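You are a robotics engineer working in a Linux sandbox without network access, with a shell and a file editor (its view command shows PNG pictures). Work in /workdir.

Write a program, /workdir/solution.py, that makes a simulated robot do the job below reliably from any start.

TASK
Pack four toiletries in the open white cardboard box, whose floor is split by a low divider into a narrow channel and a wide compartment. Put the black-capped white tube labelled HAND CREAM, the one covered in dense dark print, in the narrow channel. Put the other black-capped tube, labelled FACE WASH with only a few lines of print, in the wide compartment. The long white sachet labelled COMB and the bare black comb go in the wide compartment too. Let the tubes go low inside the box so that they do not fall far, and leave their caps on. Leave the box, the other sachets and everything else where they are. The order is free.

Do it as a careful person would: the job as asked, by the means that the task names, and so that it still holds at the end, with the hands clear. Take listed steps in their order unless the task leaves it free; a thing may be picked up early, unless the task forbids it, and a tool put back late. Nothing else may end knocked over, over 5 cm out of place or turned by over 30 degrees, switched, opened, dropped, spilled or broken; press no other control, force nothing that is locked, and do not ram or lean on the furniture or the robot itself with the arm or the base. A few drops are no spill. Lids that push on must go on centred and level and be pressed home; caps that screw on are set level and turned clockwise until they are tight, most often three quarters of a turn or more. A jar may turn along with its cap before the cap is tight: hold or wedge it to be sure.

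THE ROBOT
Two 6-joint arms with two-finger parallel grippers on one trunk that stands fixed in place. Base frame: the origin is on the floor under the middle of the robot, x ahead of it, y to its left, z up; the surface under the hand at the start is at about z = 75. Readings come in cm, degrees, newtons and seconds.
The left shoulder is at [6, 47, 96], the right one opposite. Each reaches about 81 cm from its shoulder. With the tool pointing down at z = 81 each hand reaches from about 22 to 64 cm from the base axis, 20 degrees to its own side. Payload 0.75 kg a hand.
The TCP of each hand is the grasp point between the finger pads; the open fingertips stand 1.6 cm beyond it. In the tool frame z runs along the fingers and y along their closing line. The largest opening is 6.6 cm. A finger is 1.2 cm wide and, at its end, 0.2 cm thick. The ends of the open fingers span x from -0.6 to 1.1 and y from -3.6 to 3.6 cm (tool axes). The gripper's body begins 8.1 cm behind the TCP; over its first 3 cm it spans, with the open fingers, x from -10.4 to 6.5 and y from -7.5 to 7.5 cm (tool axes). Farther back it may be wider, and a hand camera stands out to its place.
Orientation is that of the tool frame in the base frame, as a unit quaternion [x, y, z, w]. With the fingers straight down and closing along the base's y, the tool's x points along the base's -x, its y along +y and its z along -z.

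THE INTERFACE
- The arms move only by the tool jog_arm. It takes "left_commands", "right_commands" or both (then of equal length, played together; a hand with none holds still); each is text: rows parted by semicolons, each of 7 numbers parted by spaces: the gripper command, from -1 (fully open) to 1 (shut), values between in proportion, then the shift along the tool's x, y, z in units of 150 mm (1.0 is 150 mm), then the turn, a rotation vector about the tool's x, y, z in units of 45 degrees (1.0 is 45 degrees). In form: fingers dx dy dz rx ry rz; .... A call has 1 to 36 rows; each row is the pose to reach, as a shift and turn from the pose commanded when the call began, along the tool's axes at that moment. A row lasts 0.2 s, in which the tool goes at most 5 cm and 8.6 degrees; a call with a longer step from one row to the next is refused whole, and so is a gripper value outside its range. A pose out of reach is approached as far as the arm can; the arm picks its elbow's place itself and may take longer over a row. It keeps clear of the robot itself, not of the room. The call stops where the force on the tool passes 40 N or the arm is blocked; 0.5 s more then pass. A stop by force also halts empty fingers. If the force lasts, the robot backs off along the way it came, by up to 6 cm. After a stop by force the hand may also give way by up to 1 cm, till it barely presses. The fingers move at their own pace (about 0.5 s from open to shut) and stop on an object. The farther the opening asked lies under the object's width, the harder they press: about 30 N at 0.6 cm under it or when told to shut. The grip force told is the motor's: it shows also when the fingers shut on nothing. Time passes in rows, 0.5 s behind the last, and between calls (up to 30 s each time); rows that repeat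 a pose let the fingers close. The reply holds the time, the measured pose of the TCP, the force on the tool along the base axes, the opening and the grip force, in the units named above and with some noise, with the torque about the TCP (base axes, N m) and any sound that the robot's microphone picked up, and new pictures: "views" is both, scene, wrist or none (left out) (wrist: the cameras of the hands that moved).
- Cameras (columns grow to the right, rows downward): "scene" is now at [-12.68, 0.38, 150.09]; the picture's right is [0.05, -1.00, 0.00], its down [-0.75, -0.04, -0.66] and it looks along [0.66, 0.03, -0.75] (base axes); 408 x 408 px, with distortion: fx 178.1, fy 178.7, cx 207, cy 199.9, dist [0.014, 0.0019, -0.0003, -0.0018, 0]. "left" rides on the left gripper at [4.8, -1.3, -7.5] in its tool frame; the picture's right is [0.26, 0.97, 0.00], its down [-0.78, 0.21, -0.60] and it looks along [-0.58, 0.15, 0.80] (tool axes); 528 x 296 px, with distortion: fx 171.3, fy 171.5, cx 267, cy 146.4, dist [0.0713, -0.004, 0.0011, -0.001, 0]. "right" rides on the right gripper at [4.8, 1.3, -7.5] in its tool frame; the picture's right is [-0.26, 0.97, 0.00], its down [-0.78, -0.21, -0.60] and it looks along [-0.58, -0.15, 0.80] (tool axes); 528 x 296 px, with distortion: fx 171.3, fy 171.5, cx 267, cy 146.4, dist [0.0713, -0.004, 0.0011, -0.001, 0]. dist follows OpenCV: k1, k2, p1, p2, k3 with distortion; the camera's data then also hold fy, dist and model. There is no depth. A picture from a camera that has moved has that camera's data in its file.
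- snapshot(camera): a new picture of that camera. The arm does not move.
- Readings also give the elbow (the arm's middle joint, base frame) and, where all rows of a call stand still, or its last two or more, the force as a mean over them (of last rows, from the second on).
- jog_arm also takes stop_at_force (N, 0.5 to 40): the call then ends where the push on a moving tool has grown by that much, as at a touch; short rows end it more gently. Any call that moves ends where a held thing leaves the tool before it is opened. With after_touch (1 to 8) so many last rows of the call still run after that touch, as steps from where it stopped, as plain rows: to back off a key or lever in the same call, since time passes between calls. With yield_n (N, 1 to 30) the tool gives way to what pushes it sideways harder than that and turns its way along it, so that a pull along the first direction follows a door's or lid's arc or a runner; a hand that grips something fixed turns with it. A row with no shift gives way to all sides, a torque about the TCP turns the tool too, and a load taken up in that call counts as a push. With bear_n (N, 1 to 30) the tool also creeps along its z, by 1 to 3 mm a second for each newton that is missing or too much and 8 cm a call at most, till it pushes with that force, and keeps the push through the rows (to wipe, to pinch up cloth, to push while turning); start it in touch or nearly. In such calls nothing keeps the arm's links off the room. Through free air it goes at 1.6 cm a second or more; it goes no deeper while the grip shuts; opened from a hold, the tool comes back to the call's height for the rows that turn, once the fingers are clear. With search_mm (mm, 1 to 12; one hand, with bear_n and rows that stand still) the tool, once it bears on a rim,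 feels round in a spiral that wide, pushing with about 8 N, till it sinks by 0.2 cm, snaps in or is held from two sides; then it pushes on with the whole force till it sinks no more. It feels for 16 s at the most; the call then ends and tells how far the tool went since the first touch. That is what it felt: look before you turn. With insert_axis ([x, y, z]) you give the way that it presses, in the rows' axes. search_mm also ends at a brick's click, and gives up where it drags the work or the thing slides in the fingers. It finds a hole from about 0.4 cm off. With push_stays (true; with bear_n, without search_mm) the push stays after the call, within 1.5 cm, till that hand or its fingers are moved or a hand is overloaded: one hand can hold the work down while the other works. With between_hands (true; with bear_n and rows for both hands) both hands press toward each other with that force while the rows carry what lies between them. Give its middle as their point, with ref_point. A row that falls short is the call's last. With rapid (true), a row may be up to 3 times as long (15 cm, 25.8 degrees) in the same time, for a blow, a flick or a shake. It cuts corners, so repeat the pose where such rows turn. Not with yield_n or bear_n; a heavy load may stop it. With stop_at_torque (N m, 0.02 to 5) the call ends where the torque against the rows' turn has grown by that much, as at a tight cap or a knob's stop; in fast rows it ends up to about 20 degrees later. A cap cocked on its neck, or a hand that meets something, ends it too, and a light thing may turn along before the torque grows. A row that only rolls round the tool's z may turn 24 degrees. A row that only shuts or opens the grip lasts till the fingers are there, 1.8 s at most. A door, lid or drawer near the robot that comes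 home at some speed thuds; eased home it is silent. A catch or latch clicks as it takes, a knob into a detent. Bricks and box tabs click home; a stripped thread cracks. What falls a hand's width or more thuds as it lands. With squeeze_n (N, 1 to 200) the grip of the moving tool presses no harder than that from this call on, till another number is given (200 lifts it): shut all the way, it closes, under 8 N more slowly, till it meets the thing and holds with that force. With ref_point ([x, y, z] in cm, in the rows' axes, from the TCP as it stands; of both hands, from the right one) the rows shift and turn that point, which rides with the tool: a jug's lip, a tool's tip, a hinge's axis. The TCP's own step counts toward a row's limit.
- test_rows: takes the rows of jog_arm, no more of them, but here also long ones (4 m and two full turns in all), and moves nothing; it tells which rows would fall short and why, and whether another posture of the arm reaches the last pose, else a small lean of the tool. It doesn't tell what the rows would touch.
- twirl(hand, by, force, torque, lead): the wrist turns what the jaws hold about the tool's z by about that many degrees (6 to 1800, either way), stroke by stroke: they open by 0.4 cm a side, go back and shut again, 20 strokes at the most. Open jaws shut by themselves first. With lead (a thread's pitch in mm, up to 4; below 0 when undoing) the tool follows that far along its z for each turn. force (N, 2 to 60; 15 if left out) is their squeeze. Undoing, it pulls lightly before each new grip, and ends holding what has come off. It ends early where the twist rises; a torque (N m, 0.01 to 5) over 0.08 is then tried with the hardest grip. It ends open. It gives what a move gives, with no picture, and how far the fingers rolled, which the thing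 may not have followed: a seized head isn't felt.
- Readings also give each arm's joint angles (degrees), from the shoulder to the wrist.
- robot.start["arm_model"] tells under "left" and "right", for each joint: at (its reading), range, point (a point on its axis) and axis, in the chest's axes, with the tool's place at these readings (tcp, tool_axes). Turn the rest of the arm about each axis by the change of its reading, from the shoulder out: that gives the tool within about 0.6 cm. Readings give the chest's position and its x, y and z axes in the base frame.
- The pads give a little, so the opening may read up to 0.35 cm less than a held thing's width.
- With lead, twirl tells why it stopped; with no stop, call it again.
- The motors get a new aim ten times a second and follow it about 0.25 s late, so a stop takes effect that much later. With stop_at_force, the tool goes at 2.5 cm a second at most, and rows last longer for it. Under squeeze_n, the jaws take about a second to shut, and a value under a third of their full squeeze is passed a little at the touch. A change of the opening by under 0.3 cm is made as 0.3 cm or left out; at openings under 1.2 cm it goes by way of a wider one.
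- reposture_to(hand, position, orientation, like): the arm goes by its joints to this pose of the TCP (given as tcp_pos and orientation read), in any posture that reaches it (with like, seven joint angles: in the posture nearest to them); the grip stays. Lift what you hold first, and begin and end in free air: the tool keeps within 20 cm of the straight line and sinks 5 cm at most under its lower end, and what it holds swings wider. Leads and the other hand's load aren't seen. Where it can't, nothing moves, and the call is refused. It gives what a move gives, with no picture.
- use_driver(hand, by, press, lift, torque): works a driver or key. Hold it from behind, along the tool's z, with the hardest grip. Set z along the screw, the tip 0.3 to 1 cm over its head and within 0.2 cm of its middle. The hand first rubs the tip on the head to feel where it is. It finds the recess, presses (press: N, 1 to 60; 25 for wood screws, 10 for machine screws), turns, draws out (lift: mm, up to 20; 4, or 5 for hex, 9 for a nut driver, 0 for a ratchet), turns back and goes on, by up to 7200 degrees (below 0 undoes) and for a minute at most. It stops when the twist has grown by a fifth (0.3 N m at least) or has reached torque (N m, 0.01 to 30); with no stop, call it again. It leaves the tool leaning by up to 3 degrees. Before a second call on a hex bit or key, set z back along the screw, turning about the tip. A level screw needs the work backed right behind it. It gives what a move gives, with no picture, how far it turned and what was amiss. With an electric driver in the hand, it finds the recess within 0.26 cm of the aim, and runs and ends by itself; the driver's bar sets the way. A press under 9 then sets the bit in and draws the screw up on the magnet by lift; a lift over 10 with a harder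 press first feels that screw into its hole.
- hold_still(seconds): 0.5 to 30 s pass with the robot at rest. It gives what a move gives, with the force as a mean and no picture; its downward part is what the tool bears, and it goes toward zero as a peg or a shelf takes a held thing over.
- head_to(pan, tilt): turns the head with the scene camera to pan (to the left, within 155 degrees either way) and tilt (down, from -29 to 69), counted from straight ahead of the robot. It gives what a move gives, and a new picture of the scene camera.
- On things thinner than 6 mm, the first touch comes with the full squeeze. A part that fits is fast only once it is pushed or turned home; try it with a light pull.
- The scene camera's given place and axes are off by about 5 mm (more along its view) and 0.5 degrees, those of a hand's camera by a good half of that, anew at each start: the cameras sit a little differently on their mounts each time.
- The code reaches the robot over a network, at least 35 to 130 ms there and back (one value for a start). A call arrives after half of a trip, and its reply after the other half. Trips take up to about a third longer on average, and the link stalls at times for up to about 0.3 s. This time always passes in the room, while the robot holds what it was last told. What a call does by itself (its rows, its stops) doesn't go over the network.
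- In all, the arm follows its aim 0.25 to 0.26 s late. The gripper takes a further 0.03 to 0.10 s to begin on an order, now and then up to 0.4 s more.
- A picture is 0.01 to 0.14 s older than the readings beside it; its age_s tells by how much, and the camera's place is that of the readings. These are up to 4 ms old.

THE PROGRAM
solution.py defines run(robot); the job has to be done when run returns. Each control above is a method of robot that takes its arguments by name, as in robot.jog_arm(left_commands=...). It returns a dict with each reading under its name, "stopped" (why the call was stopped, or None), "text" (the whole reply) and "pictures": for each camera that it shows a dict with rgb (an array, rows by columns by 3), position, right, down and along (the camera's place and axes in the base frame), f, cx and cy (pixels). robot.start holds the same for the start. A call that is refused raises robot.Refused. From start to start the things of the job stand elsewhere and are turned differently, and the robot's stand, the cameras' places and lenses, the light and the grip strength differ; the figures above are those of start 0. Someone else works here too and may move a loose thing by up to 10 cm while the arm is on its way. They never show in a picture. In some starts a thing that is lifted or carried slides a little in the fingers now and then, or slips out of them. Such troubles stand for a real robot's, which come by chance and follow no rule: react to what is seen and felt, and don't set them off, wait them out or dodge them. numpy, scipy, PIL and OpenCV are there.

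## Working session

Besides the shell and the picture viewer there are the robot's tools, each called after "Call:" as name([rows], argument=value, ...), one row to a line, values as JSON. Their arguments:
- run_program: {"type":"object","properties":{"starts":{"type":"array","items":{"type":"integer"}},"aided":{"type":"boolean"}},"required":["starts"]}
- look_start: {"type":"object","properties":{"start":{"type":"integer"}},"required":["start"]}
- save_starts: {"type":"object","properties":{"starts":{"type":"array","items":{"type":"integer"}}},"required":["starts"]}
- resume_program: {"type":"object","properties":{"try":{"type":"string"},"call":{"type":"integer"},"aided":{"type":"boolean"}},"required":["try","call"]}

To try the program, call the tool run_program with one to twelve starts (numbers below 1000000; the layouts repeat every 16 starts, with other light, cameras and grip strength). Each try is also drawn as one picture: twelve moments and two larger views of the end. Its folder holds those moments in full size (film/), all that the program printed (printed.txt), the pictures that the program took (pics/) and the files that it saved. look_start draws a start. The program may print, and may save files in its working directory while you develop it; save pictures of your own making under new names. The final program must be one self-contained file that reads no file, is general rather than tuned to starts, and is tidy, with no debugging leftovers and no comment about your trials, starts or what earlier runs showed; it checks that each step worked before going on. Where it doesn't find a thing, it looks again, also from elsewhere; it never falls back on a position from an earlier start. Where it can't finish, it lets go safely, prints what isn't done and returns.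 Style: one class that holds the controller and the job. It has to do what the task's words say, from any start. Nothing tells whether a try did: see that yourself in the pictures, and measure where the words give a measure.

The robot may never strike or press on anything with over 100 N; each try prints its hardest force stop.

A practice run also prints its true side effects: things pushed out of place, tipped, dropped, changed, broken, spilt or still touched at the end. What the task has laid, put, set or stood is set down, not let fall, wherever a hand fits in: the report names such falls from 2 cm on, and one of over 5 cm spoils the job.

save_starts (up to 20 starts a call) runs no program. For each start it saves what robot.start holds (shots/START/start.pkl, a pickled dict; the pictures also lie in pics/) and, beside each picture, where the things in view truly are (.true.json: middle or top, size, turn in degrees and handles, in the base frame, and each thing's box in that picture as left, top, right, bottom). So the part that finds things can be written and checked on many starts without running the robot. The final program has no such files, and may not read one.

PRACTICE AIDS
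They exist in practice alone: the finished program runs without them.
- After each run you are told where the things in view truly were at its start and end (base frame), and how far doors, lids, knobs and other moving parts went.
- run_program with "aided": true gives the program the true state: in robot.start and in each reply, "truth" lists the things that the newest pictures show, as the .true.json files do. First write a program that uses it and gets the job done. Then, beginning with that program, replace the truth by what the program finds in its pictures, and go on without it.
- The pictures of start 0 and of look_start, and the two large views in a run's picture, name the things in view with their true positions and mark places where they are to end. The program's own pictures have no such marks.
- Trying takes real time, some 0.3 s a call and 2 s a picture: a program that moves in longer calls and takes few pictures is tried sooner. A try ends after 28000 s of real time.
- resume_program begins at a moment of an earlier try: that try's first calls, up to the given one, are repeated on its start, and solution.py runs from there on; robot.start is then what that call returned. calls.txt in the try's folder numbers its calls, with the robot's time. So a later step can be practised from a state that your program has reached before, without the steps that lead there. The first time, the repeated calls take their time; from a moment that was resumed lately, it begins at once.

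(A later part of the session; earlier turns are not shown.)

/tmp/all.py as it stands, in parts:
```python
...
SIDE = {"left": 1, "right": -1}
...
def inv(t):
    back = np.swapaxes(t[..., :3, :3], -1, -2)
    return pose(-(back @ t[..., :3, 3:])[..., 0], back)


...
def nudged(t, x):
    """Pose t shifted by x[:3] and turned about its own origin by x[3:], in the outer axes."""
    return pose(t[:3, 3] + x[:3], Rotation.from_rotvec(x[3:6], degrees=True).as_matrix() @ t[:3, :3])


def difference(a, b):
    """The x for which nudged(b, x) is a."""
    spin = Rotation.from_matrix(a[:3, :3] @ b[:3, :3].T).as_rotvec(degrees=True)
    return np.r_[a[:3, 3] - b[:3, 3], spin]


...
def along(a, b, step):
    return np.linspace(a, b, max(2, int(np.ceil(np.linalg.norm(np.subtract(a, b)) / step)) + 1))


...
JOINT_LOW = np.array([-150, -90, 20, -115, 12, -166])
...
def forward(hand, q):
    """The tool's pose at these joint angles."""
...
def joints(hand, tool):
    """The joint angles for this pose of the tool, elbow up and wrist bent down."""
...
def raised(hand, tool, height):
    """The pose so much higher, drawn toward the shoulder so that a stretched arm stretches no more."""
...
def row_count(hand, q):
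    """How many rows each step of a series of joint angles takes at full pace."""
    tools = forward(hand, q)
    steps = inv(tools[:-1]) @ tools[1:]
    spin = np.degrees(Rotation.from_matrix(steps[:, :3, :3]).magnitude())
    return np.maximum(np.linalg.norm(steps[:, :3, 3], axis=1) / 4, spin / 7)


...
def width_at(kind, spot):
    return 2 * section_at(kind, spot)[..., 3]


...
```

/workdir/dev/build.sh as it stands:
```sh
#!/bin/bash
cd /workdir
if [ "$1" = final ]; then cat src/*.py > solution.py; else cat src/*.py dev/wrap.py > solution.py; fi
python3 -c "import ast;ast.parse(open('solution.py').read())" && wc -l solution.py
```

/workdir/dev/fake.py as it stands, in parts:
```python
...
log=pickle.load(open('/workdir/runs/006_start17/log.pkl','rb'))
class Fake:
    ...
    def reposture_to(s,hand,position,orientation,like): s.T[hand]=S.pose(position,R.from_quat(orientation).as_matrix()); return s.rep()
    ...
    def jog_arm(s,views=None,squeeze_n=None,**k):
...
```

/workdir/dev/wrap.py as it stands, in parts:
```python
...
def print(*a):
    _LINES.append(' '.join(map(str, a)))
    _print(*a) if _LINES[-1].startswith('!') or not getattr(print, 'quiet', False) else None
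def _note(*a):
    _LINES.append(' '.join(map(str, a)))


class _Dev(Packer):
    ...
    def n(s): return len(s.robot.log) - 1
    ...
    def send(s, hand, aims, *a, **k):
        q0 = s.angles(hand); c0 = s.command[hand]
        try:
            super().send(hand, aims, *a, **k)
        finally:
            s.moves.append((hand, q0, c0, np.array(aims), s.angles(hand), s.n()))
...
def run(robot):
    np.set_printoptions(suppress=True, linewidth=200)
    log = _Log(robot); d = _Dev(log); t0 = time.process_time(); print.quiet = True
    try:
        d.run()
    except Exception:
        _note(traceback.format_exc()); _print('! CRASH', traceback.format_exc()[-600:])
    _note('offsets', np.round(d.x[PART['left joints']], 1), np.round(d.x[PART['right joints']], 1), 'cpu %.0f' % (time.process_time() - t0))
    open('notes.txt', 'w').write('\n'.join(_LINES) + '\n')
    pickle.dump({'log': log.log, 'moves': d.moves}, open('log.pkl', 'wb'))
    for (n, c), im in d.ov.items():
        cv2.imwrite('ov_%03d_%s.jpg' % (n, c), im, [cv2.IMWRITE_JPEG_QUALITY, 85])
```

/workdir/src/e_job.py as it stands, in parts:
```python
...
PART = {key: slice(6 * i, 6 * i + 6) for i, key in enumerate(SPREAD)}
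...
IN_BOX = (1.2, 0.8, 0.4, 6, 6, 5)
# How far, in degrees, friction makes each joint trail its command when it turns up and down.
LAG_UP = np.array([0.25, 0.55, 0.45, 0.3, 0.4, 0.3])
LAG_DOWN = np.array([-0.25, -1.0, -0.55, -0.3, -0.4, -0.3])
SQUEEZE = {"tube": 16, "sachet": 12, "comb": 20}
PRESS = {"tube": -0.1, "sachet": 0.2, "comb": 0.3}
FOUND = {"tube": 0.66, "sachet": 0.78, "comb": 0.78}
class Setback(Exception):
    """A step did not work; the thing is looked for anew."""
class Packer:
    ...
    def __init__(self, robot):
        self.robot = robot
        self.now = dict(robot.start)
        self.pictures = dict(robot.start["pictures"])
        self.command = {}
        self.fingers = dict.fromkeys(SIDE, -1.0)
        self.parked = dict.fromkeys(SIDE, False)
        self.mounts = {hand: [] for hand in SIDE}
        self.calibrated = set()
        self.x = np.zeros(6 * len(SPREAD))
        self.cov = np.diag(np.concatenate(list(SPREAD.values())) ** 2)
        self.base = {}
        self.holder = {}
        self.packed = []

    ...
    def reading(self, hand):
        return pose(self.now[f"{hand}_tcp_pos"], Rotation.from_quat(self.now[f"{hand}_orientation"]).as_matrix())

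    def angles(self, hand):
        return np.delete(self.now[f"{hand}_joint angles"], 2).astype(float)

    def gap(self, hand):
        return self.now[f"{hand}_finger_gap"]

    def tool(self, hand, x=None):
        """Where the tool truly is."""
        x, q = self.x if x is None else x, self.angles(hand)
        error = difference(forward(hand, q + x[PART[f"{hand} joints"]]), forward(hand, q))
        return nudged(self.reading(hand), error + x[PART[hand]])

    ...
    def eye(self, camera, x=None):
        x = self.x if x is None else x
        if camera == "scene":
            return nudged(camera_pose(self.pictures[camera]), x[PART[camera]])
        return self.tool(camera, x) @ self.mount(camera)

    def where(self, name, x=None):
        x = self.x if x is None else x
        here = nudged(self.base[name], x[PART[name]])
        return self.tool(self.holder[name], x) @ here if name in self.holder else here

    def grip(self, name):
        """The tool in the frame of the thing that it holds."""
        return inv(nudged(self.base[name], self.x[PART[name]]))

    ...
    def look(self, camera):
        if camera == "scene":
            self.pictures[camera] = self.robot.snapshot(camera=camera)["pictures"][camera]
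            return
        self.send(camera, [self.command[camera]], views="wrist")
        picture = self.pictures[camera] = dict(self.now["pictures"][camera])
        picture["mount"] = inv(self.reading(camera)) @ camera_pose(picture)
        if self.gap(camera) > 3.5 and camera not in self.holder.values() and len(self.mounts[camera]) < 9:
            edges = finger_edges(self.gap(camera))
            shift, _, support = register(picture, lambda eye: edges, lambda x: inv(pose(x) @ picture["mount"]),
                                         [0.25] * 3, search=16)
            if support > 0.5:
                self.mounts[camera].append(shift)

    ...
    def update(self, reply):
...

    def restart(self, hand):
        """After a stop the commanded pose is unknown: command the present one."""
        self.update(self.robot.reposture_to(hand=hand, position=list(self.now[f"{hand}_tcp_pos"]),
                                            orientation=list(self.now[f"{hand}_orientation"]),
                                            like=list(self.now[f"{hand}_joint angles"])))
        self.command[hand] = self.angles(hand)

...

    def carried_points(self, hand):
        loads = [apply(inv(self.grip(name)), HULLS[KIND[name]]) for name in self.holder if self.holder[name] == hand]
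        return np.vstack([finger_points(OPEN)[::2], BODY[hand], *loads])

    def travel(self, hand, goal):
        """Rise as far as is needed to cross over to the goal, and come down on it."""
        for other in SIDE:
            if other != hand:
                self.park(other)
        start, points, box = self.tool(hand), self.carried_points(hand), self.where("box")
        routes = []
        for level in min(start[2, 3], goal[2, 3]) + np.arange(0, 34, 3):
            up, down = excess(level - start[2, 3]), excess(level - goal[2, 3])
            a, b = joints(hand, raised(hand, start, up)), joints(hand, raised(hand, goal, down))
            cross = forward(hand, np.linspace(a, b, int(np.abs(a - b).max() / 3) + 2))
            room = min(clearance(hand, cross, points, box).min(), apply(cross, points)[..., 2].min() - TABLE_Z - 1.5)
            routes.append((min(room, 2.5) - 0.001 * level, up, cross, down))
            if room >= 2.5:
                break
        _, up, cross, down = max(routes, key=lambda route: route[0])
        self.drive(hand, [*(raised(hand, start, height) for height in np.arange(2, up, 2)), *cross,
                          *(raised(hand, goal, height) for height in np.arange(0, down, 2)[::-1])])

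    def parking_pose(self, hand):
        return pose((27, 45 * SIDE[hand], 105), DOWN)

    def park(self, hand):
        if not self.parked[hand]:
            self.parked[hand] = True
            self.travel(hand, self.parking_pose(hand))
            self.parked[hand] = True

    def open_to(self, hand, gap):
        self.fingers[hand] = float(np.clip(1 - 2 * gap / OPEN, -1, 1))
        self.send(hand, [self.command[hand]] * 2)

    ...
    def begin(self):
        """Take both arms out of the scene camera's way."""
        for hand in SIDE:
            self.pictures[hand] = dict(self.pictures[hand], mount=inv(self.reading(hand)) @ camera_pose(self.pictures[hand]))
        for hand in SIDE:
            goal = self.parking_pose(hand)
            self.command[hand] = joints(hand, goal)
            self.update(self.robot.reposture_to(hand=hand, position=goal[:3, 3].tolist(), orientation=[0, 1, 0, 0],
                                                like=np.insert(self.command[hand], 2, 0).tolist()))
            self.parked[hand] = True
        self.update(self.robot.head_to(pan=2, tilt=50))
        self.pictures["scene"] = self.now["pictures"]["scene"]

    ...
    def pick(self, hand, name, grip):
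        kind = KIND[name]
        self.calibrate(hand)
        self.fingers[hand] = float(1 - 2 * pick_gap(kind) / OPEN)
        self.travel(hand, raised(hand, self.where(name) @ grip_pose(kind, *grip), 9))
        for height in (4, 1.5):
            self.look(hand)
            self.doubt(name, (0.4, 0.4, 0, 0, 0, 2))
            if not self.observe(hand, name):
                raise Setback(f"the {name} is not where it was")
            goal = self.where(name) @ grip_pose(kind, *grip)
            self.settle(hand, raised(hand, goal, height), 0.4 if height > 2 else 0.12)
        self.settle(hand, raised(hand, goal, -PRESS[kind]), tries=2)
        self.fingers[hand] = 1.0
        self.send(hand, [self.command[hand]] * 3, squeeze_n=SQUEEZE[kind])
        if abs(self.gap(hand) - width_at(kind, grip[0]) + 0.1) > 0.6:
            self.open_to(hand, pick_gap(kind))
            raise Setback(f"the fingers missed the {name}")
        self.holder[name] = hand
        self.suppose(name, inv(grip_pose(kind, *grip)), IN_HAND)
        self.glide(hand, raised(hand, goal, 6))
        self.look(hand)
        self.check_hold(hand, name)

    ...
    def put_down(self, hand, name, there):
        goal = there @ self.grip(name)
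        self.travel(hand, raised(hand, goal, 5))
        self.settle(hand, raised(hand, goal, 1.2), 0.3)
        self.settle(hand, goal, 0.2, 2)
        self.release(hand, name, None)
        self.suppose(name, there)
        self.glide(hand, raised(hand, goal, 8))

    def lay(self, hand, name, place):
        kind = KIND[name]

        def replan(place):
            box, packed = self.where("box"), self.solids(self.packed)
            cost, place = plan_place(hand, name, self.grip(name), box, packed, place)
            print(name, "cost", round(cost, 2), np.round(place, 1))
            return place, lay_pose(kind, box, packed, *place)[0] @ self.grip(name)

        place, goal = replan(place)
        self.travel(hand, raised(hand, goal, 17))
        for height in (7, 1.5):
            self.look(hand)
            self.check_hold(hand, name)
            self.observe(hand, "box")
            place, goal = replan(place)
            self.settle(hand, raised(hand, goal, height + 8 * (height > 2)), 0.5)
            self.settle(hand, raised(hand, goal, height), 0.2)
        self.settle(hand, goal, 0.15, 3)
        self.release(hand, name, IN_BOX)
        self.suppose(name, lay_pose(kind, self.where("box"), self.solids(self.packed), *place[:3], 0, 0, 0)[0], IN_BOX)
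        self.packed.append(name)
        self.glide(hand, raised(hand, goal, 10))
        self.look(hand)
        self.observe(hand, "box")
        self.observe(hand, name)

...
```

```bash
cd /workdir; python - <<'E'
p='src/e_job.py'; s=open(p).read()
a=s.index('    def restart(self, hand):'); b=s.index('    def carried_points(self, hand):')
new='''    def reposture(self, hand, aim):
        """Command joint angles outright; this also makes the command known again after a stop."""
        goal = forward(hand, aim)
        self.update(self.robot.reposture_to(hand=hand, position=goal[:3, 3].tolist(),
                                            orientation=Rotation.from_matrix(goal[:3, :3]).as_quat().tolist(),
                                            like=np.insert(aim, 2, 0).tolist()))
        self.command[hand] = joints(hand, self.reading(hand)) if self.now["stopped"] else aim

    def send(self, hand, aims, **options):
        """Command joint angles, a row for each; tells whether all of them were played."""
        for first in range(0, len(aims), 36):
            batch = np.array(aims[first:first + 36])
            steps = inv(forward(hand, self.command[hand])) @ forward(hand, batch)
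            rows = np.c_[np.full(len(batch), self.fingers[hand]), steps[:, :3, 3] / 15,
                         Rotation.from_matrix(steps[:, :3, :3]).as_rotvec(degrees=True) / 45]
            text = "; ".join(" ".join(f"{value:.6f}" for value in row) for row in rows)
            self.update(self.robot.jog_arm(**{f"{hand}_commands": text}, **options))
            self.command[hand] = batch[-1]
            if self.now["stopped"] or "out of reach" in self.now["text"]:
                self.reposture(hand, self.angles(hand) + self.leads[hand].mean(0))
                return False
        return True

    def stand(self, hand, rows=1, **options):
        for _ in range(5):
            if self.send(hand, [self.command[hand]] * rows, **options):
                return

    def needed_angles(self, hand, goal):
        """The joint readings at which the tool truly is at the goal."""
        return joints(hand, nudged(goal, -self.x[PART[hand]])) - self.x[PART[f"{hand} joints"]]

    def follow(self, hand, route, pace, learn):
        """Go through joint readings, easing in at the end; each command leads its joint by the friction."""
        leads, last = self.leads[hand], self.angles(hand)
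        lead, way = np.clip(self.command[hand] - last, *(leads + [[-1], [1]])), np.zeros(6, int)
        readings, aims = [last], [self.command[hand]]
        for q in np.maximum(route, JOINT_LOW - 4):
            moving = np.abs(q - last) > 0.07
            way = np.where(moving, np.sign(q - last), way).astype(int)
            lead = np.where(moving, np.where(way > 0, leads[1], leads[0]), lead)
            q = np.where(moving, q, last)
            readings += [last, q]
            aims += [last + lead, q + lead]
            last = q
        rows = np.cumsum(np.r_[0, np.maximum(row_count(hand, np.array(readings)) / pace, row_count(hand, np.array(aims))) + 1e-6])
        times = rows[-1] - np.r_[0, 0.15, 0.45, np.arange(1.05, rows[-1], 1)][::-1]
        done = self.send(hand, np.array([np.interp(times[times > 0], rows, column) for column in np.transpose(aims)]).T)
        if done and learn:
            leads[(way + 1) // 2, range(6)] += 0.6 * np.abs(way) * (last - self.angles(hand))
            np.clip(leads, LEADS - LEAD_PLAY, LEADS + LEAD_PLAY, out=leads)
        return done

    def drive(self, hand, route, pace=1.0, learn=True):
        """Follow joint readings to their end. A stretched arm's friction can stop a call: then go on more slowly."""
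        self.parked[hand] = False
        for _ in range(10):
            if self.follow(hand, route, pace, learn):
                return
            self.feel_hold(hand)
            nearest = np.argmin(np.linalg.norm(forward(hand, np.array(route))[:, :3, 3] - self.reading(hand)[:3, 3], axis=1)
                                + 0.1 * np.abs(route - self.angles(hand)).max(1))
            route, pace = route[nearest:], max(0.6 * pace, 0.2)
        raise Setback(f"the {hand} arm does not get on")

    def glide(self, hand, goal, pace=0.5):
        """Move the tool straight to a pose nearby."""
        start = self.tool(hand)
        step = difference(goal, start)
        count = int(max(np.linalg.norm(step[:3]) / 2, np.linalg.norm(step[3:]) / 4)) + 1
        self.drive(hand, [self.needed_angles(hand, nudged(start, step * (k + 1) / count)) for k in range(count)], pace)

    def rise(self, hand, height):
        start = self.tool(hand)
        self.drive(hand, [self.needed_angles(hand, tool) for tool in raised(hand, start, along(0, height, 1.5)[1:])], 0.5)

    def correct(self, hand, goal, learn=True):
        """A short move to the goal that turns the joints little and minds the place more than the tilt."""
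        q, weight = self.angles(hand), np.array([1, 1, 1, 0.2, 0.2, 0.2])
        slope = np.array([weight * difference(forward(hand, q + e), forward(hand, q - e)) for e in 0.5 * np.eye(6)]).T
        step = np.linalg.solve(slope.T @ slope + np.diag(RELUCTANCE), slope.T @ (weight * difference(goal, self.tool(hand))))
        self.drive(hand, [q + step], 0.25, learn)

    def settle(self, hand, goal, tolerance, slack=0.0, tries=4):
        """Bring the tool to a pose; its height may stay off by the slack."""
        for _ in range(tries):
            miss = difference(goal, self.tool(hand))
            miss[2] -= np.clip(miss[2], -slack, slack)
            if np.linalg.norm(miss[:3]) < tolerance and np.linalg.norm(miss[3:]) < 2.5:
                break
            if np.linalg.norm(miss[:3]) > 2 or np.linalg.norm(miss[3:]) > 4:
                self.glide(hand, goal)
            else:
                self.correct(hand, nudged(self.tool(hand), miss))

    def feel_hold(self, hand):
        for name in [name for name in self.holder if self.holder[name] == hand]:
            if self.gap(hand) < 1.0:
                raise Setback(f"the {name} slipped out")

'''
s=s[:a]+new+s[b:]
s=s.replace('''# How far, in degrees, friction makes each joint trail its command when it turns up and down.
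LAG_UP = np.array([0.25, 0.55, 0.45, 0.3, 0.4, 0.3])
LAG_DOWN = np.array([-0.25, -1.0, -0.55, -0.3, -0.4, -0.3])
''','''# By how many degrees a command has to lead each joint to turn it down and up; the robot refines these as it moves.
LEADS = np.array([(-0.2, -2.8, -0.7, -0.3, -0.55, -0.3), (0.2, -0.5, 0.35, 0.3, 0.15, 0.3)])
LEAD_PLAY = np.array([0.4, 1.6, 1.0, 0.5, 0.6, 0.5])
RELUCTANCE = np.array([0.01, 0.02, 0.01, 0.003, 0.003, 0.001])
''')
s=s.replace("        self.command = {}\n","        self.command = {}\n        self.leads = {hand: LEADS.copy() for hand in SIDE}\n")
s=s.replace('self.send(camera, [self.command[camera]], views="wrist")','self.stand(camera, views="wrist")')
s=s.replace('''        self.drive(hand, [*(raised(hand, start, height) for height in np.arange(2, up, 2)), *cross,
                          *(raised(hand, goal, height) for height in np.arange(0, down, 2)[::-1])])
''','''        path = [*raised(hand, start, np.arange(2, up, 2)), *cross, *raised(hand, goal, np.arange(0, down, 2)[::-1])]
        self.drive(hand, [self.needed_angles(hand, tool) for tool in path])
''')
s=s.replace("self.send(hand, [self.command[hand]] * 2)","self.stand(hand, 2)")
a=s.index("            goal = self.parking_pose(hand)\n            self.command"); b=s.index("            self.parked[hand] = True\n        self.update(self.robot.head_to")
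s=s[:a]+"            self.reposture(hand, joints(hand, self.parking_pose(hand)))\n"+s[b:]
s=s.replace('''            self.settle(hand, raised(hand, goal, height), 0.4 if height > 2 else 0.12)
        self.settle(hand, raised(hand, goal, -PRESS[kind]), tries=2)
        self.fingers[hand] = 1.0
        self.send(hand, [self.command[hand]] * 3, squeeze_n=SQUEEZE[kind])
''','''            self.settle(hand, raised(hand, goal, height), 0.5 if height > 2 else 0.15, 0.5)
        self.correct(hand, raised(hand, goal, -PRESS[kind]), learn=False)
        print("down", np.round(difference(self.tool(hand), goal), 2))
        self.fingers[hand] = 1.0
        self.stand(hand, 3, squeeze_n=SQUEEZE[kind])
        print("gap", self.gap(hand), width_at(kind, grip[0]), np.round(difference(self.tool(hand), goal), 2))
''')
s=s.replace("self.glide(hand, raised(hand, goal, 6))","self.rise(hand, 6)").replace("self.glide(hand, raised(hand, goal, 8))","self.rise(hand, 8)").replace("self.glide(hand, raised(hand, goal, 10))","self.rise(hand, 10)")
s=s.replace('''        self.settle(hand, raised(hand, goal, 1.2), 0.3)
        self.settle(hand, goal, 0.2, 2)
''','''        self.settle(hand, raised(hand, goal, 1.5), 0.4, 0.5)
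        self.correct(hand, raised(hand, goal, -0.3), learn=False)
''')
s=s.replace('''            self.settle(hand, raised(hand, goal, height + 8 * (height > 2)), 0.5)
            self.settle(hand, raised(hand, goal, height), 0.2)
        self.settle(hand, goal, 0.15, 3)
''','''            self.settle(hand, raised(hand, goal, height + 8 * (height > 2)), 0.5, 1.0)
            self.settle(hand, raised(hand, goal, height), 0.2, 0.5)
        self.correct(hand, raised(hand, goal, -0.2), learn=False)
        print("down", np.round(difference(self.tool(hand), goal), 2))
''')
s=s.replace('PRESS = {"tube": -0.1, "sachet": 0.2, "comb": 0.3}','PRESS = {"tube": 0.3, "sachet": 0.6, "comb": 0.7}').replace('"sachet": 12,','"sachet": 8,')
open(p,'w').write(s)
p='dev/wrap.py'; s=open(p).read()
s=s.replace("            super().send(hand, aims, *a, **k)\n","            ok = super().send(hand, aims, *a, **k)\n            if not ok: _note('  [%d] STOP' % s.n(), s.robot.log[-2][2]['stopped'], s.robot.log[-2][2][hand + '_joint angles'], 'reach' if 'out of reach' in s.robot.log[-2][2]['text'] else '')\n            return ok\n")
s=s.replace("'cpu %.0f' %","'leads', np.round(d.leads['left'], 1).tolist(), 'cpu %.0f' %")
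open(p,'w').write(s)
E
dev/build.sh; cat dev/fake.py | head -70
```

```text
1309 solution.py
# kinematic stand-in to catch plain bugs before a real run
import sys,pickle; sys.path.insert(0,'/workdir')
import numpy as np, solution as S
from scipy.spatial.transform import Rotation as R
log=pickle.load(open('/workdir/runs/006_start17/log.pkl','rb'))
class Fake:
    class Refused(Exception): pass
    def __init__(s):
        s.start=log[0][1]; s.T={h:S.pose(s.start[h+'_tcp_pos'],R.from_quat(s.start[h+'_orientation']).as_matrix()) for h in S.SIDE}
        s.M={h:S.inv(s.T[h])@S.camera_pose(s.start['pictures'][h]) for h in S.SIDE}; s.g={h:6.6 for h in S.SIDE}; s.n=0
    def rep(s,pics={}):
        r={'stopped':None,'text':'','pictures':pics}; s.n+=1
        for h,T in s.T.items():
            r.update({h+'_tcp_pos':T[:3,3].round(2),h+'_orientation':R.from_matrix(T[:3,:3]).as_quat(),h+'_joint angles':np.insert(S.joints(h,T),2,0),h+'_finger_gap':s.g[h],h+'_force':0,h+'_grasp_force':0})
        return r
    def reposture_to(s,hand,position,orientation,like): s.T[hand]=S.pose(position,R.from_quat(orientation).as_matrix()); return s.rep()
    def head_to(s,**k): return s.rep(log[2][-1]['pictures'])
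    def snapshot(s,camera): return {'pictures':log[2][-1]['pictures']}
    def jog_arm(s,views=None,squeeze_n=None,**k):
        pics={}
        for key,t in k.items():
            h=key.split('_')[0]; rows=np.array([r.split() for r in t.split(';')],float); assert len(rows)<=36
            P=S.pose(rows[:,1:4]*15,R.from_rotvec(rows[:,4:]*45,degrees=True).as_matrix()); last=np.eye(4)
            for p in P:
                d=S.difference(p,last); last=p; assert np.linalg.norm(d[:3])<5 and np.linalg.norm(d[3:])<8.6,d
            s.T[h]=s.T[h]@P[-1]; s.g[h]=(1-rows[-1,0])*3.3
            if rows[-1,0]==1: s.g[h]={16:3.2,12:5.4,20:2.4}.get(squeeze_n,3.)
            if views:
                C=s.T[h]@s.M[h]; pics[h]={**s.start['pictures'][h],'position':C[:3,3],'right':C[:3,0],'down':C[:3,1],'along':C[:3,2]}
        return s.rep(pics)
reg=S.register
S.register=lambda p,m,tc,sig,*a,**k: reg(p,m,tc,sig,*a,**k) if p['rgb'].shape[0]==408 else (reg(p,m,tc,sig,*a,**k)[0]*0,np.eye(len(sig))*4,0.9)
import os; os.makedirs('/tmp/fake',exist_ok=True); os.chdir('/tmp/fake')
f=Fake(); S.run(f); print(f.n,'calls')
```

```bash
cd /workdir; sed -i 's/12:5.4/8:5.4/' dev/fake.py; time python dev/fake.py; grep -v " fit " /tmp/fake/notes.txt | cut -c1-200 | head -50
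```

```text
113 calls
[0.01, 0.052]
hand cream left 2.58 [3.4 4.4 0. ] [ -2.6  10.1   1.  -22.   20.5   0. ]
  [14] settle 1 calls, goal [30.9 24.5 80.7] miss [-0.01 -0.01  0.01 -0.01 -0.02 -0.03] F 0 gap 5.400001199999999 0
  [16] settle 1 calls, goal [30.9 24.5 78.2] miss [-0.01 -0.01  0.01 -0.   -0.01 -0.03] F 0 gap 5.400001199999999 0
down [-0.06  0.07 -0.18 -0.15  0.    0.01]
gap 3.2 3.6263414634146343 [-0.06  0.07 -0.18 -0.15  0.    0.01]
hand cream cost 2.3 [ -2.   10.1   1.  -22.   20.5   0. ]
hand cream cost 2.3 [ -2.2  10.1   1.  -22.   20.5   0. ]
  [23] settle 1 calls, goal [56.3 20.  95.3] miss [-0.07  0.03  1.02 -0.3  -0.31 -0.29] F 0 gap 3.0 0
  [24] settle 1 calls, goal [57.4 19.1 87.3] miss [ 0.    0.01  0.01 -0.01 -0.01  0.01] F 0 gap 3.0 0
hand cream cost 2.3 [ -2.4  10.1   1.  -22.   20.5   0. ]
  [26] settle 1 calls, goal [57.2 19.1 81.8] miss [ 0.02  0.04 -0.    0.    0.    0.04] F 0 gap 3.0 0
  [26] settle 0 calls, goal [57.2 19.1 81.8] miss [ 0.02  0.04 -0.    0.    0.    0.04] F 0 gap 3.0 0
down [-0.05  0.02 -0.17 -0.15  0.09 -0.09]
sachet left 0.57 [ 1.  20.4  1. ] [  0.9  -0.3 180.    0.6   0.1   0. ]
  [35] settle 1 calls, goal [32.1  3.8 80.8] miss [ 0.01  0.01  0.   -0.    0.    0.01] F 0 gap 6.6 0
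  [37] settle 1 calls, goal [32.1  3.8 78.3] miss [ 0.01  0.01  0.   -0.    0.    0.01] F 0 gap 6.6 0
down [-0.04  0.09 -0.53  0.21 -0.21  0.11]
gap 5.4 5.44 [-0.04  0.09 -0.53  0.21 -0.21  0.11]
sachet cost 0.44 [  0.8  -0.2 180.    0.1   0.    0.1]
sachet cost 0.44 [  0.8  -0.2 180.    0.    0.    0.1]
  [44] settle 1 calls, goal [54.5 10.6 92.1] miss [-0.07  0.04  1.   -0.3  -0.35 -0.13] F 0 gap 3.0 0
  [45] settle 1 calls, goal [55.7  9.6 84.1] miss [-0. -0.  0. -0. -0. -0.] F 0 gap 3.0 0
sachet cost 0.44 [  0.8  -0.2 180.    0.    0.    0.1]
  [47] settle 1 calls, goal [56.   9.3 78.6] miss [-0.   -0.    0.   -0.   -0.   -0.01] F 0 gap 3.0 0
  [47] settle 0 calls, goal [56.   9.3 78.6] miss [-0.   -0.    0.   -0.   -0.   -0.01] F 0 gap 3.0 0
down [-0.07  0.01 -0.17 -0.11  0.   -0.09]
comb left 3.41 [ 2.2 34.6  1. ] [  1.7  -4.1 150.   -6.4  10.2   0. ]
relay right left 1.0810177728271495 (0.023490393302665568, (np.float64(0.9027861218898472), np.float64(-1.5870488945434662), 0)) [26.81517578  6.74036974] -92.02320575933341
  [61] settle 1 calls, goal [ 32.1 -13.   80.6] miss [ 0.02 -0.04 -0.02 -0.03 -0.02 -0.02] F 0 gap 3.9999993 0
  [63] settle 1 calls, goal [ 32.1 -13.   78.1] miss [-0.04 -0.07  0.57  0.08 -0.02 -0.04] F 0 gap 3.9999993 0
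down [-0.07 -0.12 -0.59  0.21 -0.12  0.01]
gap 2.4 2.5 [-0.07 -0.12 -0.59  0.21 -0.12  0.01]
  [70] settle 1 calls, goal [26.8  5.5 78.1] miss [-0.02  0.02  0.01  0.02 -0.02  0.08] F 0 gap 3.0 0
  [77] settle 1 calls, goal [26.8  6.2 80.8] miss [ 0.  0. -0. -0. -0. -0.] F 0 gap 3.9999993 0
  [79] settle 1 calls, goal [26.8  6.2 78.3] miss [-0.04  0.09  0.6   0.74 -0.25  0.18] F 0 gap 3.9999993 0
down [-0.04  0.17 -0.57  1.58 -0.51  0.37]
gap 2.4 2.5 [-0.04  0.17 -0.57  1.58 -0.51  0.37]
comb cost 0.83 [  0.5  -8.4  -0.   -1.9 -16.8   0. ]
comb cost 0.83 [  0.5  -8.4  -0.   -2.  -16.6   0. ]
  [86] settle 1 calls, goal [55.9  2.6 92.5] miss [-0.06  0.06  1.01 -0.31 -0.26 -0.09] F 0 gap 3.0 0
  [87] settle 1 calls, goal [56.8  1.7 84.5] miss [ 0.03  0.03  0.   -0.    0.    0.04] F 0 gap 3.0 0
comb cost 0.83 [  0.5  -8.4  -0.2  -2.  -16.5   0. ]
  [89] settle 1 calls, goal [57.   1.6 79. ] miss [0.03 0.03 0.   0.   0.   0.04] F 0 gap 3.0 0
  [89] settle 0 calls, goal [57.   1.6 79. ] miss [0.03 0.03 0.   0.   0.   0.04] F 0 gap 3.0 0
down [-0.06  0.06 -0.17 -0.08  0.03 -0.06]
face wash left 0.44 [ 0.2 30.5  1. ] [  1.3  -2.3 138.7  -6.7 -11.5   0. ]
  [96] settle 1 calls, goal [37.4 13.7 80.8] miss [ 0.  0. -0.  0. -0. -0.] F 0 gap 5.400001199999999 0
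  [98] settle 1 calls, goal [37.4 13.7 78.3] miss [-0.09  0.06  0.58 -0.07  0.61 -0.12] F 0 gap 5.400001199999999 0
down [-0.11  0.09 -0.2  -0.1   0.99 -0.2 ]
real	0m28.197s
user	0m33.504s
sys	0m0.267s
```

Call:
run_program(starts=[1], aided=true)

```text
start 1: the program ran to its end; ended at 179 s after 94 calls; force stops 0; side effects: none; picture: runs/009_start1/film.png
truly, at the start (base frame, cm): hand cream tube middle [27.0, 25.0, 75.9], turned -90.0 degrees; narrow box compartment top [56.7, 19.9, 75.3], turned -93.0 degrees; face wash tube middle [37.0, 14.1, 75.9], turned -92.0 degrees; wide box compartment top [56.1, 6.8, 75.3], turned -93.0 degrees; comb sachet middle [32.0, 3.0, 75.5], turned 0.0 degrees; comb middle [33.1, -12.7, 75.2], turned 73.0 degrees; tube cap middle [42.2, 13.9, 76.3], turned -92.0 degrees; tube cap middle [21.8, 25.0, 76.3], turned -90.0 degrees; white box middle [56.2, 10.0, 82.5], turned -93.0 degrees; thick USB cable middle [67.0, 31.6, 75.9]
truly, at the end (base frame, cm): hand cream tube middle [54.6, 19.9, 76.3], turned -89.0 degrees; face wash tube middle [55.3, 7.9, 76.3], turned -137.0 degrees; wide box compartment top [56.0, 6.8, 75.3], turned -93.0 degrees; comb sachet middle [31.5, 3.3, 75.3]; comb middle [56.9, 1.7, 75.6], turned 87.0 degrees
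```

```bash
cd /workdir; cut -c1-190 runs/009_start1/notes.txt; cat dev/ov.py
```

```text
  [3] fit scene box sup 0.75 n 516 at [55.97  9.96 82.5 ] -2.6 moved 0.63 0.4  
  [3] fit scene box sup 0.64 n 518 at [55.88  9.96 82.5 ] 177.4 moved 0.68 0.5  
  [5] fit left box sup 0.80 n 437 at [56.18 10.35 82.5 ] -2.6 moved 1.51 3.5 err [-0.02  0.35  0.  ] tilt 0 
  [7] fit left box sup 0.70 n 506 at [56.09 10.5  82.5 ] -2.6 moved 0.34 0.4 err [-0.11  0.5   0.  ] tilt 0 
  [9] fit left box sup 0.89 n 18 at [56.11 10.43 82.5 ] -2.6 moved 0.22 0.2 err [-0.09  0.43 -0.  ] tilt 0 
  [9] fit left hand cream sup 0.77 n 94 at [36.76 14.63 75.89] 177.9 moved 0.62 2.1 err [  9.76 -10.37  -0.01] tilt 86 
  [9] fit left hand cream sup 0.51 n 84 at [36.46 14.52 75.9 ] 6.1 moved 0.92 6.3 err [  9.46 -10.48   0.  ] tilt 86 
  [11] fit left box sup 0.92 n 37 at [56.11 10.42 82.5 ] -2.5 moved 0.14 0.3 err [-0.09  0.42  0.  ] tilt 0 
  [11] fit left face wash sup 0.78 n 99 at [26.64 25.34 75.89] 0.0 moved 0.54 0.4 err [-10.36  11.24  -0.01] tilt 86 
  [11] fit left face wash sup 0.54 n 86 at [26.06 25.41 75.89] 172.3 moved 0.56 7.8 err [-10.94  11.31  -0.01] tilt 86 
[0.025, 0.096]
hand cream left 2.57 [3.4 3.5 0. ] [ -1.6  10.1   1.  -22.   20.5   0. ]
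  [13] fit left hand cream sup 0.93 n 55 at [26.75 25.47 75.9 ] -0.2 moved 0.19 0.3 err [-0.25  0.47 -0.  ] tilt 86 
  [14] settle 1 calls, goal [30.4 25.5 80.6] miss [ 0.16  0.04  0.18 -0.28 -0.49  0.22] F [2.6, -3.1, 7.6] gap 5.4 0.0
  [15] fit left hand cream sup 0.95 n 55 at [26.8  25.39 75.9 ] -0.2 moved 0.12 0.1 err [-0.2   0.39 -0.  ] tilt 86 
  [16] settle 1 calls, goal [30.4 25.4 78.2] miss [ 0.03  0.01  0.07 -0.4  -0.13  0.14] F [4.0, -1.7, 6.6] gap 5.4 0.1
down [-0.02 -0.03  0.07 -0.47 -0.19  0.2 ]
gap 3.44 3.6263414634146343 [-0.04  0.43  0.    0.35  0.04 -0.23]
  [20] fit left hand cream sup 0.95 n 39 at [27.13 25.34 81.5 ] 3.3 moved 0.78 4.3 err [ 0.33  0.44 -0.6 ] tilt 86 hand [-0.4 -0.2  0.6 -1.2 -0.4 -4.1]
hand cream cost 2.1 [ -1.5  10.1   1.  -19.9  21.1   0. ]
  [22] fit left hand cream sup 0.87 n 39 at [52.74 21.79 94.91] -1.3 moved 0.08 1.1 err [ 0.64  0.39 -0.29] tilt 105 hand [-0.5 -0.2  0.6 -0.7  0.6 -4.1]
  [22] fit left box sup 0.86 n 50 at [56.08 10.39 82.5 ] -2.6 moved 0.23 0.2 err [-0.12  0.39  0.  ] tilt 0 
hand cream cost 2.13 [ -1.5  10.1   1.  -20.2  20.8   0. ]
  [23] settle 1 calls, goal [56.1 20.6 95.4] miss [-0.05  0.17  0.93 -0.01  0.08 -0.58] F [-18.2, 14.3, -2.7] gap 3.3 14.0
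  [24] settle 1 calls, goal [57.2 19.8 87.4] miss [ 0.05 -0.04 -0.1   0.07  0.2  -0.07] F [-16.2, 12.0, 2.5] gap 3.3 13.9
  [25] fit left hand cream sup 0.72 n 39 at [54.83 20.22 85.07] -1.0 moved 0.03 0.8 err [ 0.73  0.42 -0.03] tilt 107 hand [-0.5 -0.2  0.5 -0.5  1.1 -4.6]
  [25] fit left box sup 0.57 n 70 at [56.1  10.37 82.5 ] -2.6 moved 0.04 0.1 err [-0.1   0.37  0.  ] tilt 0 
hand cream cost 2.15 [ -1.5  10.1   1.  -20.3  20.5   0. ]
  [26] settle 1 calls, goal [57.1 19.7 81.9] miss [ 0.08 -0.11  0.05 -0.15 -0.27  0.3 ] F [4.5, -3.1, 5.2] gap 3.3 13.7
  [26] settle 0 calls, goal [57.1 19.7 81.9] miss [ 0.08 -0.11  0.05 -0.15 -0.27  0.3 ] F [4.5, -3.1, 5.2] gap 3.3 13.7
down [ 0.01 -0.03 -0.06 -0.24 -0.31 -0.04]
  [30] fit left box sup 0.69 n 119 at [56.09 10.36 82.5 ] -2.6 moved 0.10 0.1 err [-0.11  0.36  0.  ] tilt 0 
  [30] fit left hand cream sup 0.73 n 35 at [54.94 20.41 76.01] 0.1 moved 0.25 1.7 err [ 0.34  0.61 -0.29] tilt 86 
  [32] fit left box sup 0.64 n 45 at [56.18 10.35 82.5 ] -2.5 moved 0.28 0.3 err [-0.02  0.35  0.  ] tilt 0 
  [32] fit left sachet sup 0.83 n 138 at [31.87  3.39 75.45] 90.3 moved 0.36 0.4 err [-0.13  0.39 -0.05] tilt 0 
  [32] fit left sachet sup 0.82 n 138 at [31.87  3.4  75.45] -89.7 moved 0.36 0.4 err [-0.13  0.4  -0.05] tilt 0 
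sachet left 0.5 [-0.2 21.   1. ] [ -0.2  -0.3 180.    0.1   0.    0.1]
  [34] fit left sachet sup 0.84 n 83 at [31.85  3.57 75.45] 89.7 moved 0.25 0.6 err [-0.15  0.57 -0.05] tilt 0 
  [35] settle 1 calls, goal [31.8  3.6 80.8] miss [ 0.02 -0.04  0.26 -0.23 -0.   -0.16] F [3.1, -2.9, 6.3] gap 6.59 0.0
  [36] fit left sachet sup 0.86 n 92 at [31.86  3.68 75.45] 89.3 moved 0.14 0.4 err [-0.14  0.68 -0.05] tilt 0 
  [38] settle 2 calls, goal [31.9  3.7 78.3] miss [ 0.02 -0.05  0.03  0.11 -0.14  0.03] F [-8.6, 11.4, 5.4] gap 6.59 0.1
down [ 0.12 -0.02  0.17 -0.23 -0.44 -0.13]
gap 5.19 5.44 [-0.57 -0.07  0.11  0.01  0.   -0.87]
  [42] STOP stopped in row 5 (left hand): the held thing left the tool; the commanded pose is now the measured one [53.5, 29.8, 0.0, 96.9, 22.2, 38.3, -50.0] 
the sachet slipped out
  [47] fit right box sup 0.77 n 452 at [56.18 10.31 82.5 ] -2.5 moved 0.90 2.2 err [-0.02  0.31  0.  ] tilt 0 
  [49] fit right box sup 0.78 n 491 at [56.07 10.18 82.5 ] -2.7 moved 0.53 0.3 err [-0.13  0.18  0.  ] tilt 0 
  [51] fit right box sup 0.79 n 81 at [56.05 10.16 82.5 ] -2.7 moved 0.15 0.2 err [-0.15  0.16  0.  ] tilt 0 
  [51] fit right comb sup 0.85 n 124 at [ 32.76 -12.55  75.21] 162.8 moved 0.43 2.2 err [-0.34  0.15  0.01] tilt 0 
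  [51] fit right comb sup 0.48 n 122 at [ 32.88 -12.62  75.19] -20.0 moved 0.31 5.1 err [-0.22  0.08 -0.01] tilt 0 
comb left 1.73 [ 1.  26.9  1. ] [  1.1  -8.1 179.1  -2.5  19.    0.1]
  [54] fit left comb sup 0.94 n 82 at [ 32.93 -12.5   75.22] 162.8 moved 0.31 0.1 err [-0.17  0.2   0.02] tilt 0 
  [55] settle 1 calls, goal [ 31.5 -12.   80.8] miss [-0.03  0.02 -0.    0.05  0.08  0.16] F [-8.7, 24.9, 3.3] gap 4.16 0.0
  [56] fit left comb sup 0.93 n 90 at [ 32.84 -12.49  75.22] 162.8 moved 0.19 0.1 err [-0.26  0.21  0.02] tilt 0 
  [58] settle 2 calls, goal [ 31.4 -12.   78.3] miss [-0.03  0.13  0.1   0.26  0.33 -0.19] F [4.0, -10.4, 4.4] gap 4.16 0.1
down [-0.13  0.13 -0.05 -0.02 -0.09 -0.43]
gap 2.52 2.5 [-0.03 -0.08 -0.04 -0.48 -0.38 -0.66]
  [62] fit left comb sup 0.95 n 60 at [ 32.84 -12.06  79.73] 162.2 moved 0.18 0.3 err [-0.26  0.14  0.13] tilt 1 hand [-0.2 -0.  -0.   0.2  0.2 -0.2]
comb cost 1.07 [  1.2  -8.5 179.8  -3.2  18.2   0. ]
  [64] fit left comb sup 0.90 n 60 at [55.21  3.36 93.1 ] 177.2 moved 0.08 0.7 err [-0.19 -0.04 -0.1 ] tilt 18 hand [-0.2 -0.   0.   0.8  0.2 -0.5]
  [64] fit left box sup 0.85 n 129 at [56.12 10.16 82.5 ] -2.7 moved 0.34 0.5 err [-0.08  0.16 -0.  ] tilt 0 
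comb cost 1.05 [  1.2  -8.5 179.8  -2.8  19.    0. ]
  [65] settle 1 calls, goal [54.1  3.5 92.6] miss [-0.03  0.08  0.95  0.13 -0.2  -0.27] F [-9.1, 6.9, 1.6] gap 2.52 19.4
  [66] settle 1 calls, goal [55.1  2.5 84.6] miss [-0.07  0.1  -0.07  0.    0.11  0.02] F [-13.7, 11.7, 3.7] gap 2.52 19.7
  [67] fit left comb sup 0.97 n 60 at [56.72  1.97 82.96] 176.9 moved 0.07 0.2 err [ 0.02 -0.03  0.06] tilt 19 hand [-0.3 -0.   0.1  1.   0.3 -0.4]
  [67] fit left box sup 0.47 n 36 at [56.12 10.16 82.5 ] -2.7 moved 0.03 0.1 err [-0.08  0.16 -0.  ] tilt 0 
comb cost 1.12 [  1.2  -8.5 179.3  -2.9  19.    0. ]
  [68] settle 1 calls, goal [55.3  2.3 79.1] miss [-0.13  0.13 -0.28  0.13  0.41 -0.02] F [-20.4, 17.7, 6.0] gap 2.52 20.3
  [68] settle 0 calls, goal [55.3  2.3 79.1] miss [-0.13  0.13 -0.28  0.13  0.41 -0.02] F [-20.4, 17.7, 6.0] gap 2.52 20.3
down [-0.07  0.09  0.01 -0.07  0.04 -0.29]
  [72] fit left box sup 0.66 n 79 at [56.13 10.15 82.5 ] -2.8 moved 0.09 0.2 err [-0.07  0.05 -0.  ] tilt 0 
  [72] fit left comb sup 0.97 n 87 at [56.93  1.8  75.62] 177.0 moved 0.25 1.2 err [0.03 0.1  0.02] tilt 0 
face wash left 0.01 [-1.2 25.8  1. ] [  0.9  -2.5 142.5   1.6  -0.    0.1]
  [74] fit left face wash sup 0.75 n 59 at [36.83 14.4  75.9 ] 176.8 moved 0.25 1.1 err [-0.17  0.3  -0.  ] tilt 86 
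  [75] settle 1 calls, goal [37.9 14.3 80.8] miss [ 0.04 -0.03  0.11 -0.26 -0.12  0.12] F [2.0, -2.7, 7.1] gap 5.4 0.1
  [76] fit left face wash sup 0.68 n 69 at [36.7  14.29 75.9 ] 177.0 moved 0.22 0.3 err [-0.3   0.19  0.  ] tilt 86 
  [78] settle 2 calls, goal [37.8 14.2 78.3] miss [ 0.04 -0.03  0.41 -0.36  0.3  -0.06] F [-9.6, 10.5, 7.2] gap 5.4 0.2
down [ 0.01  0.03  0.   -0.34  0.38  0.13]
gap 2.71 2.8869657420424106 [ 0.1   0.26 -0.02  0.09  0.26 -0.24]
  [82] fit left face wash sup 0.92 n 51 at [36.95 14.38 82.2 ] 173.3 moved 0.22 5.2 err [-0.25  0.28 -0.2 ] tilt 85 hand [-0.   0.   0.2  3.  -3.3  2.7]
face wash cost -0.27 [ -1.3  -1.9 135.4  -0.7   1.1   0. ]
  [84] fit left face wash sup 0.69 n 49 at [52.61  9.76 92.76] 132.1 moved 0.06 0.9 err [-0.29  0.36 -0.24] tilt 89 hand [ 0.   0.   0.2  3.  -4.2  3.1]
  [84] fit left box sup 0.96 n 113 at [56.15 10.12 82.5 ] -2.8 moved 0.16 0.3 err [-0.05  0.02 -0.  ] tilt 0 
face wash cost -0.27 [ -1.7  -2.2 139.9  -0.6   0.6   0. ]
  [85] settle 1 calls, goal [53.7  8.5 92.1] miss [ 0.08  0.14 -0.17  0.24 -0.25  0.43] F [-17.7, 15.5, -0.9] gap 2.69 13.6
  [86] settle 1 calls, goal [55.   7.5 84.1] miss [-0.12  0.03 -0.08  0.53  0.19 -0.17] F [-20.9, 16.8, 2.3] gap 2.69 13.1
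  [87] fit left face wash sup 0.71 n 52 at [54.1   8.24 82.96] 137.1 moved 0.16 1.1 err [-0.2   0.24 -0.14] tilt 90 hand [-0.1  0.   0.3  3.4 -3.1  2.8]
  [87] fit left box sup 0.58 n 97 at [56.15 10.11 82.5 ] -2.8 moved 0.09 0.1 err [-0.05  0.01 -0.  ] tilt 0 
face wash cost -0.28 [ -0.9  -1.9 134.1  -0.6  -0.    0. ]
  [88] settle 1 calls, goal [55.8  7.5 78.7] miss [ 0.02 -0.2   0.18 -0.39 -0.13  0.24] F [1.7, -2.0, 5.0] gap 2.69 12.9
  [89] settle 1 calls, goal [55.8  7.5 78.7] miss [ 0.06  0.08  0.06  0.11 -0.1  -0.28] F [19.4, -16.3, -7.9] gap 2.69 13.5
down [ 0.01 -0.07  0.09 -0.36  0.02  0.21]
  [93] fit left box sup 0.67 n 138 at [56.16 10.11 82.5 ] -2.8 moved 0.14 0.4 err [-0.04  0.11 -0.  ] tilt 0 
  [93] fit left face wash sup 0.91 n 67 at [55.04  8.19 76.23] 132.8 moved 0.22 1.7 err [-0.26  0.29 -0.07] tilt 86 
offsets [ 0.9  0.3 -0.2 -2.  -0.3 -1.4] [ 0.2 -0.   0.  -0.4  1.  -1.1] leads [[-0.3, -2.1, -0.3, -0.0, -0.7, -0.1], [0.2, -0.5, 0.2, 0.2, -0.0, 0.2]] cpu 22
import sys,glob,cv2,numpy as np
run=sys.argv[1]; a=int(sys.argv[2]) if len(sys.argv)>2 else 0; b=int(sys.argv[3]) if len(sys.argv)>3 else 9999; sc=float(sys.argv[4]) if len(sys.argv)>4 else .45
F=[f for f in sorted(glob.glob(f'/workdir/runs/{run}/ov_*.jpg')) if a<=int(f.split('ov_')[1][:3])<=b]
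ims=[]
for f in F:
    im=cv2.imread(f)
    if 'scene' in f: im=cv2.resize(im[280:530,190:636],(1056,592)); cv2.putText(im,f.split('ov_')[1][:3],(8,580),0,1.2,(0,255,255),2)
    ims.append(cv2.resize(im,None,fx=sc,fy=sc,interpolation=cv2.INTER_AREA))
c=max(1,int(1.8/sc+.01)); c=min(c,len(ims))
while len(ims)%c: ims.append(ims[0]*0)
cv2.imwrite('/workdir/pics/m.png',np.vstack([np.hstack(ims[i:i+c]) for i in range(0,len(ims),c)]))
```

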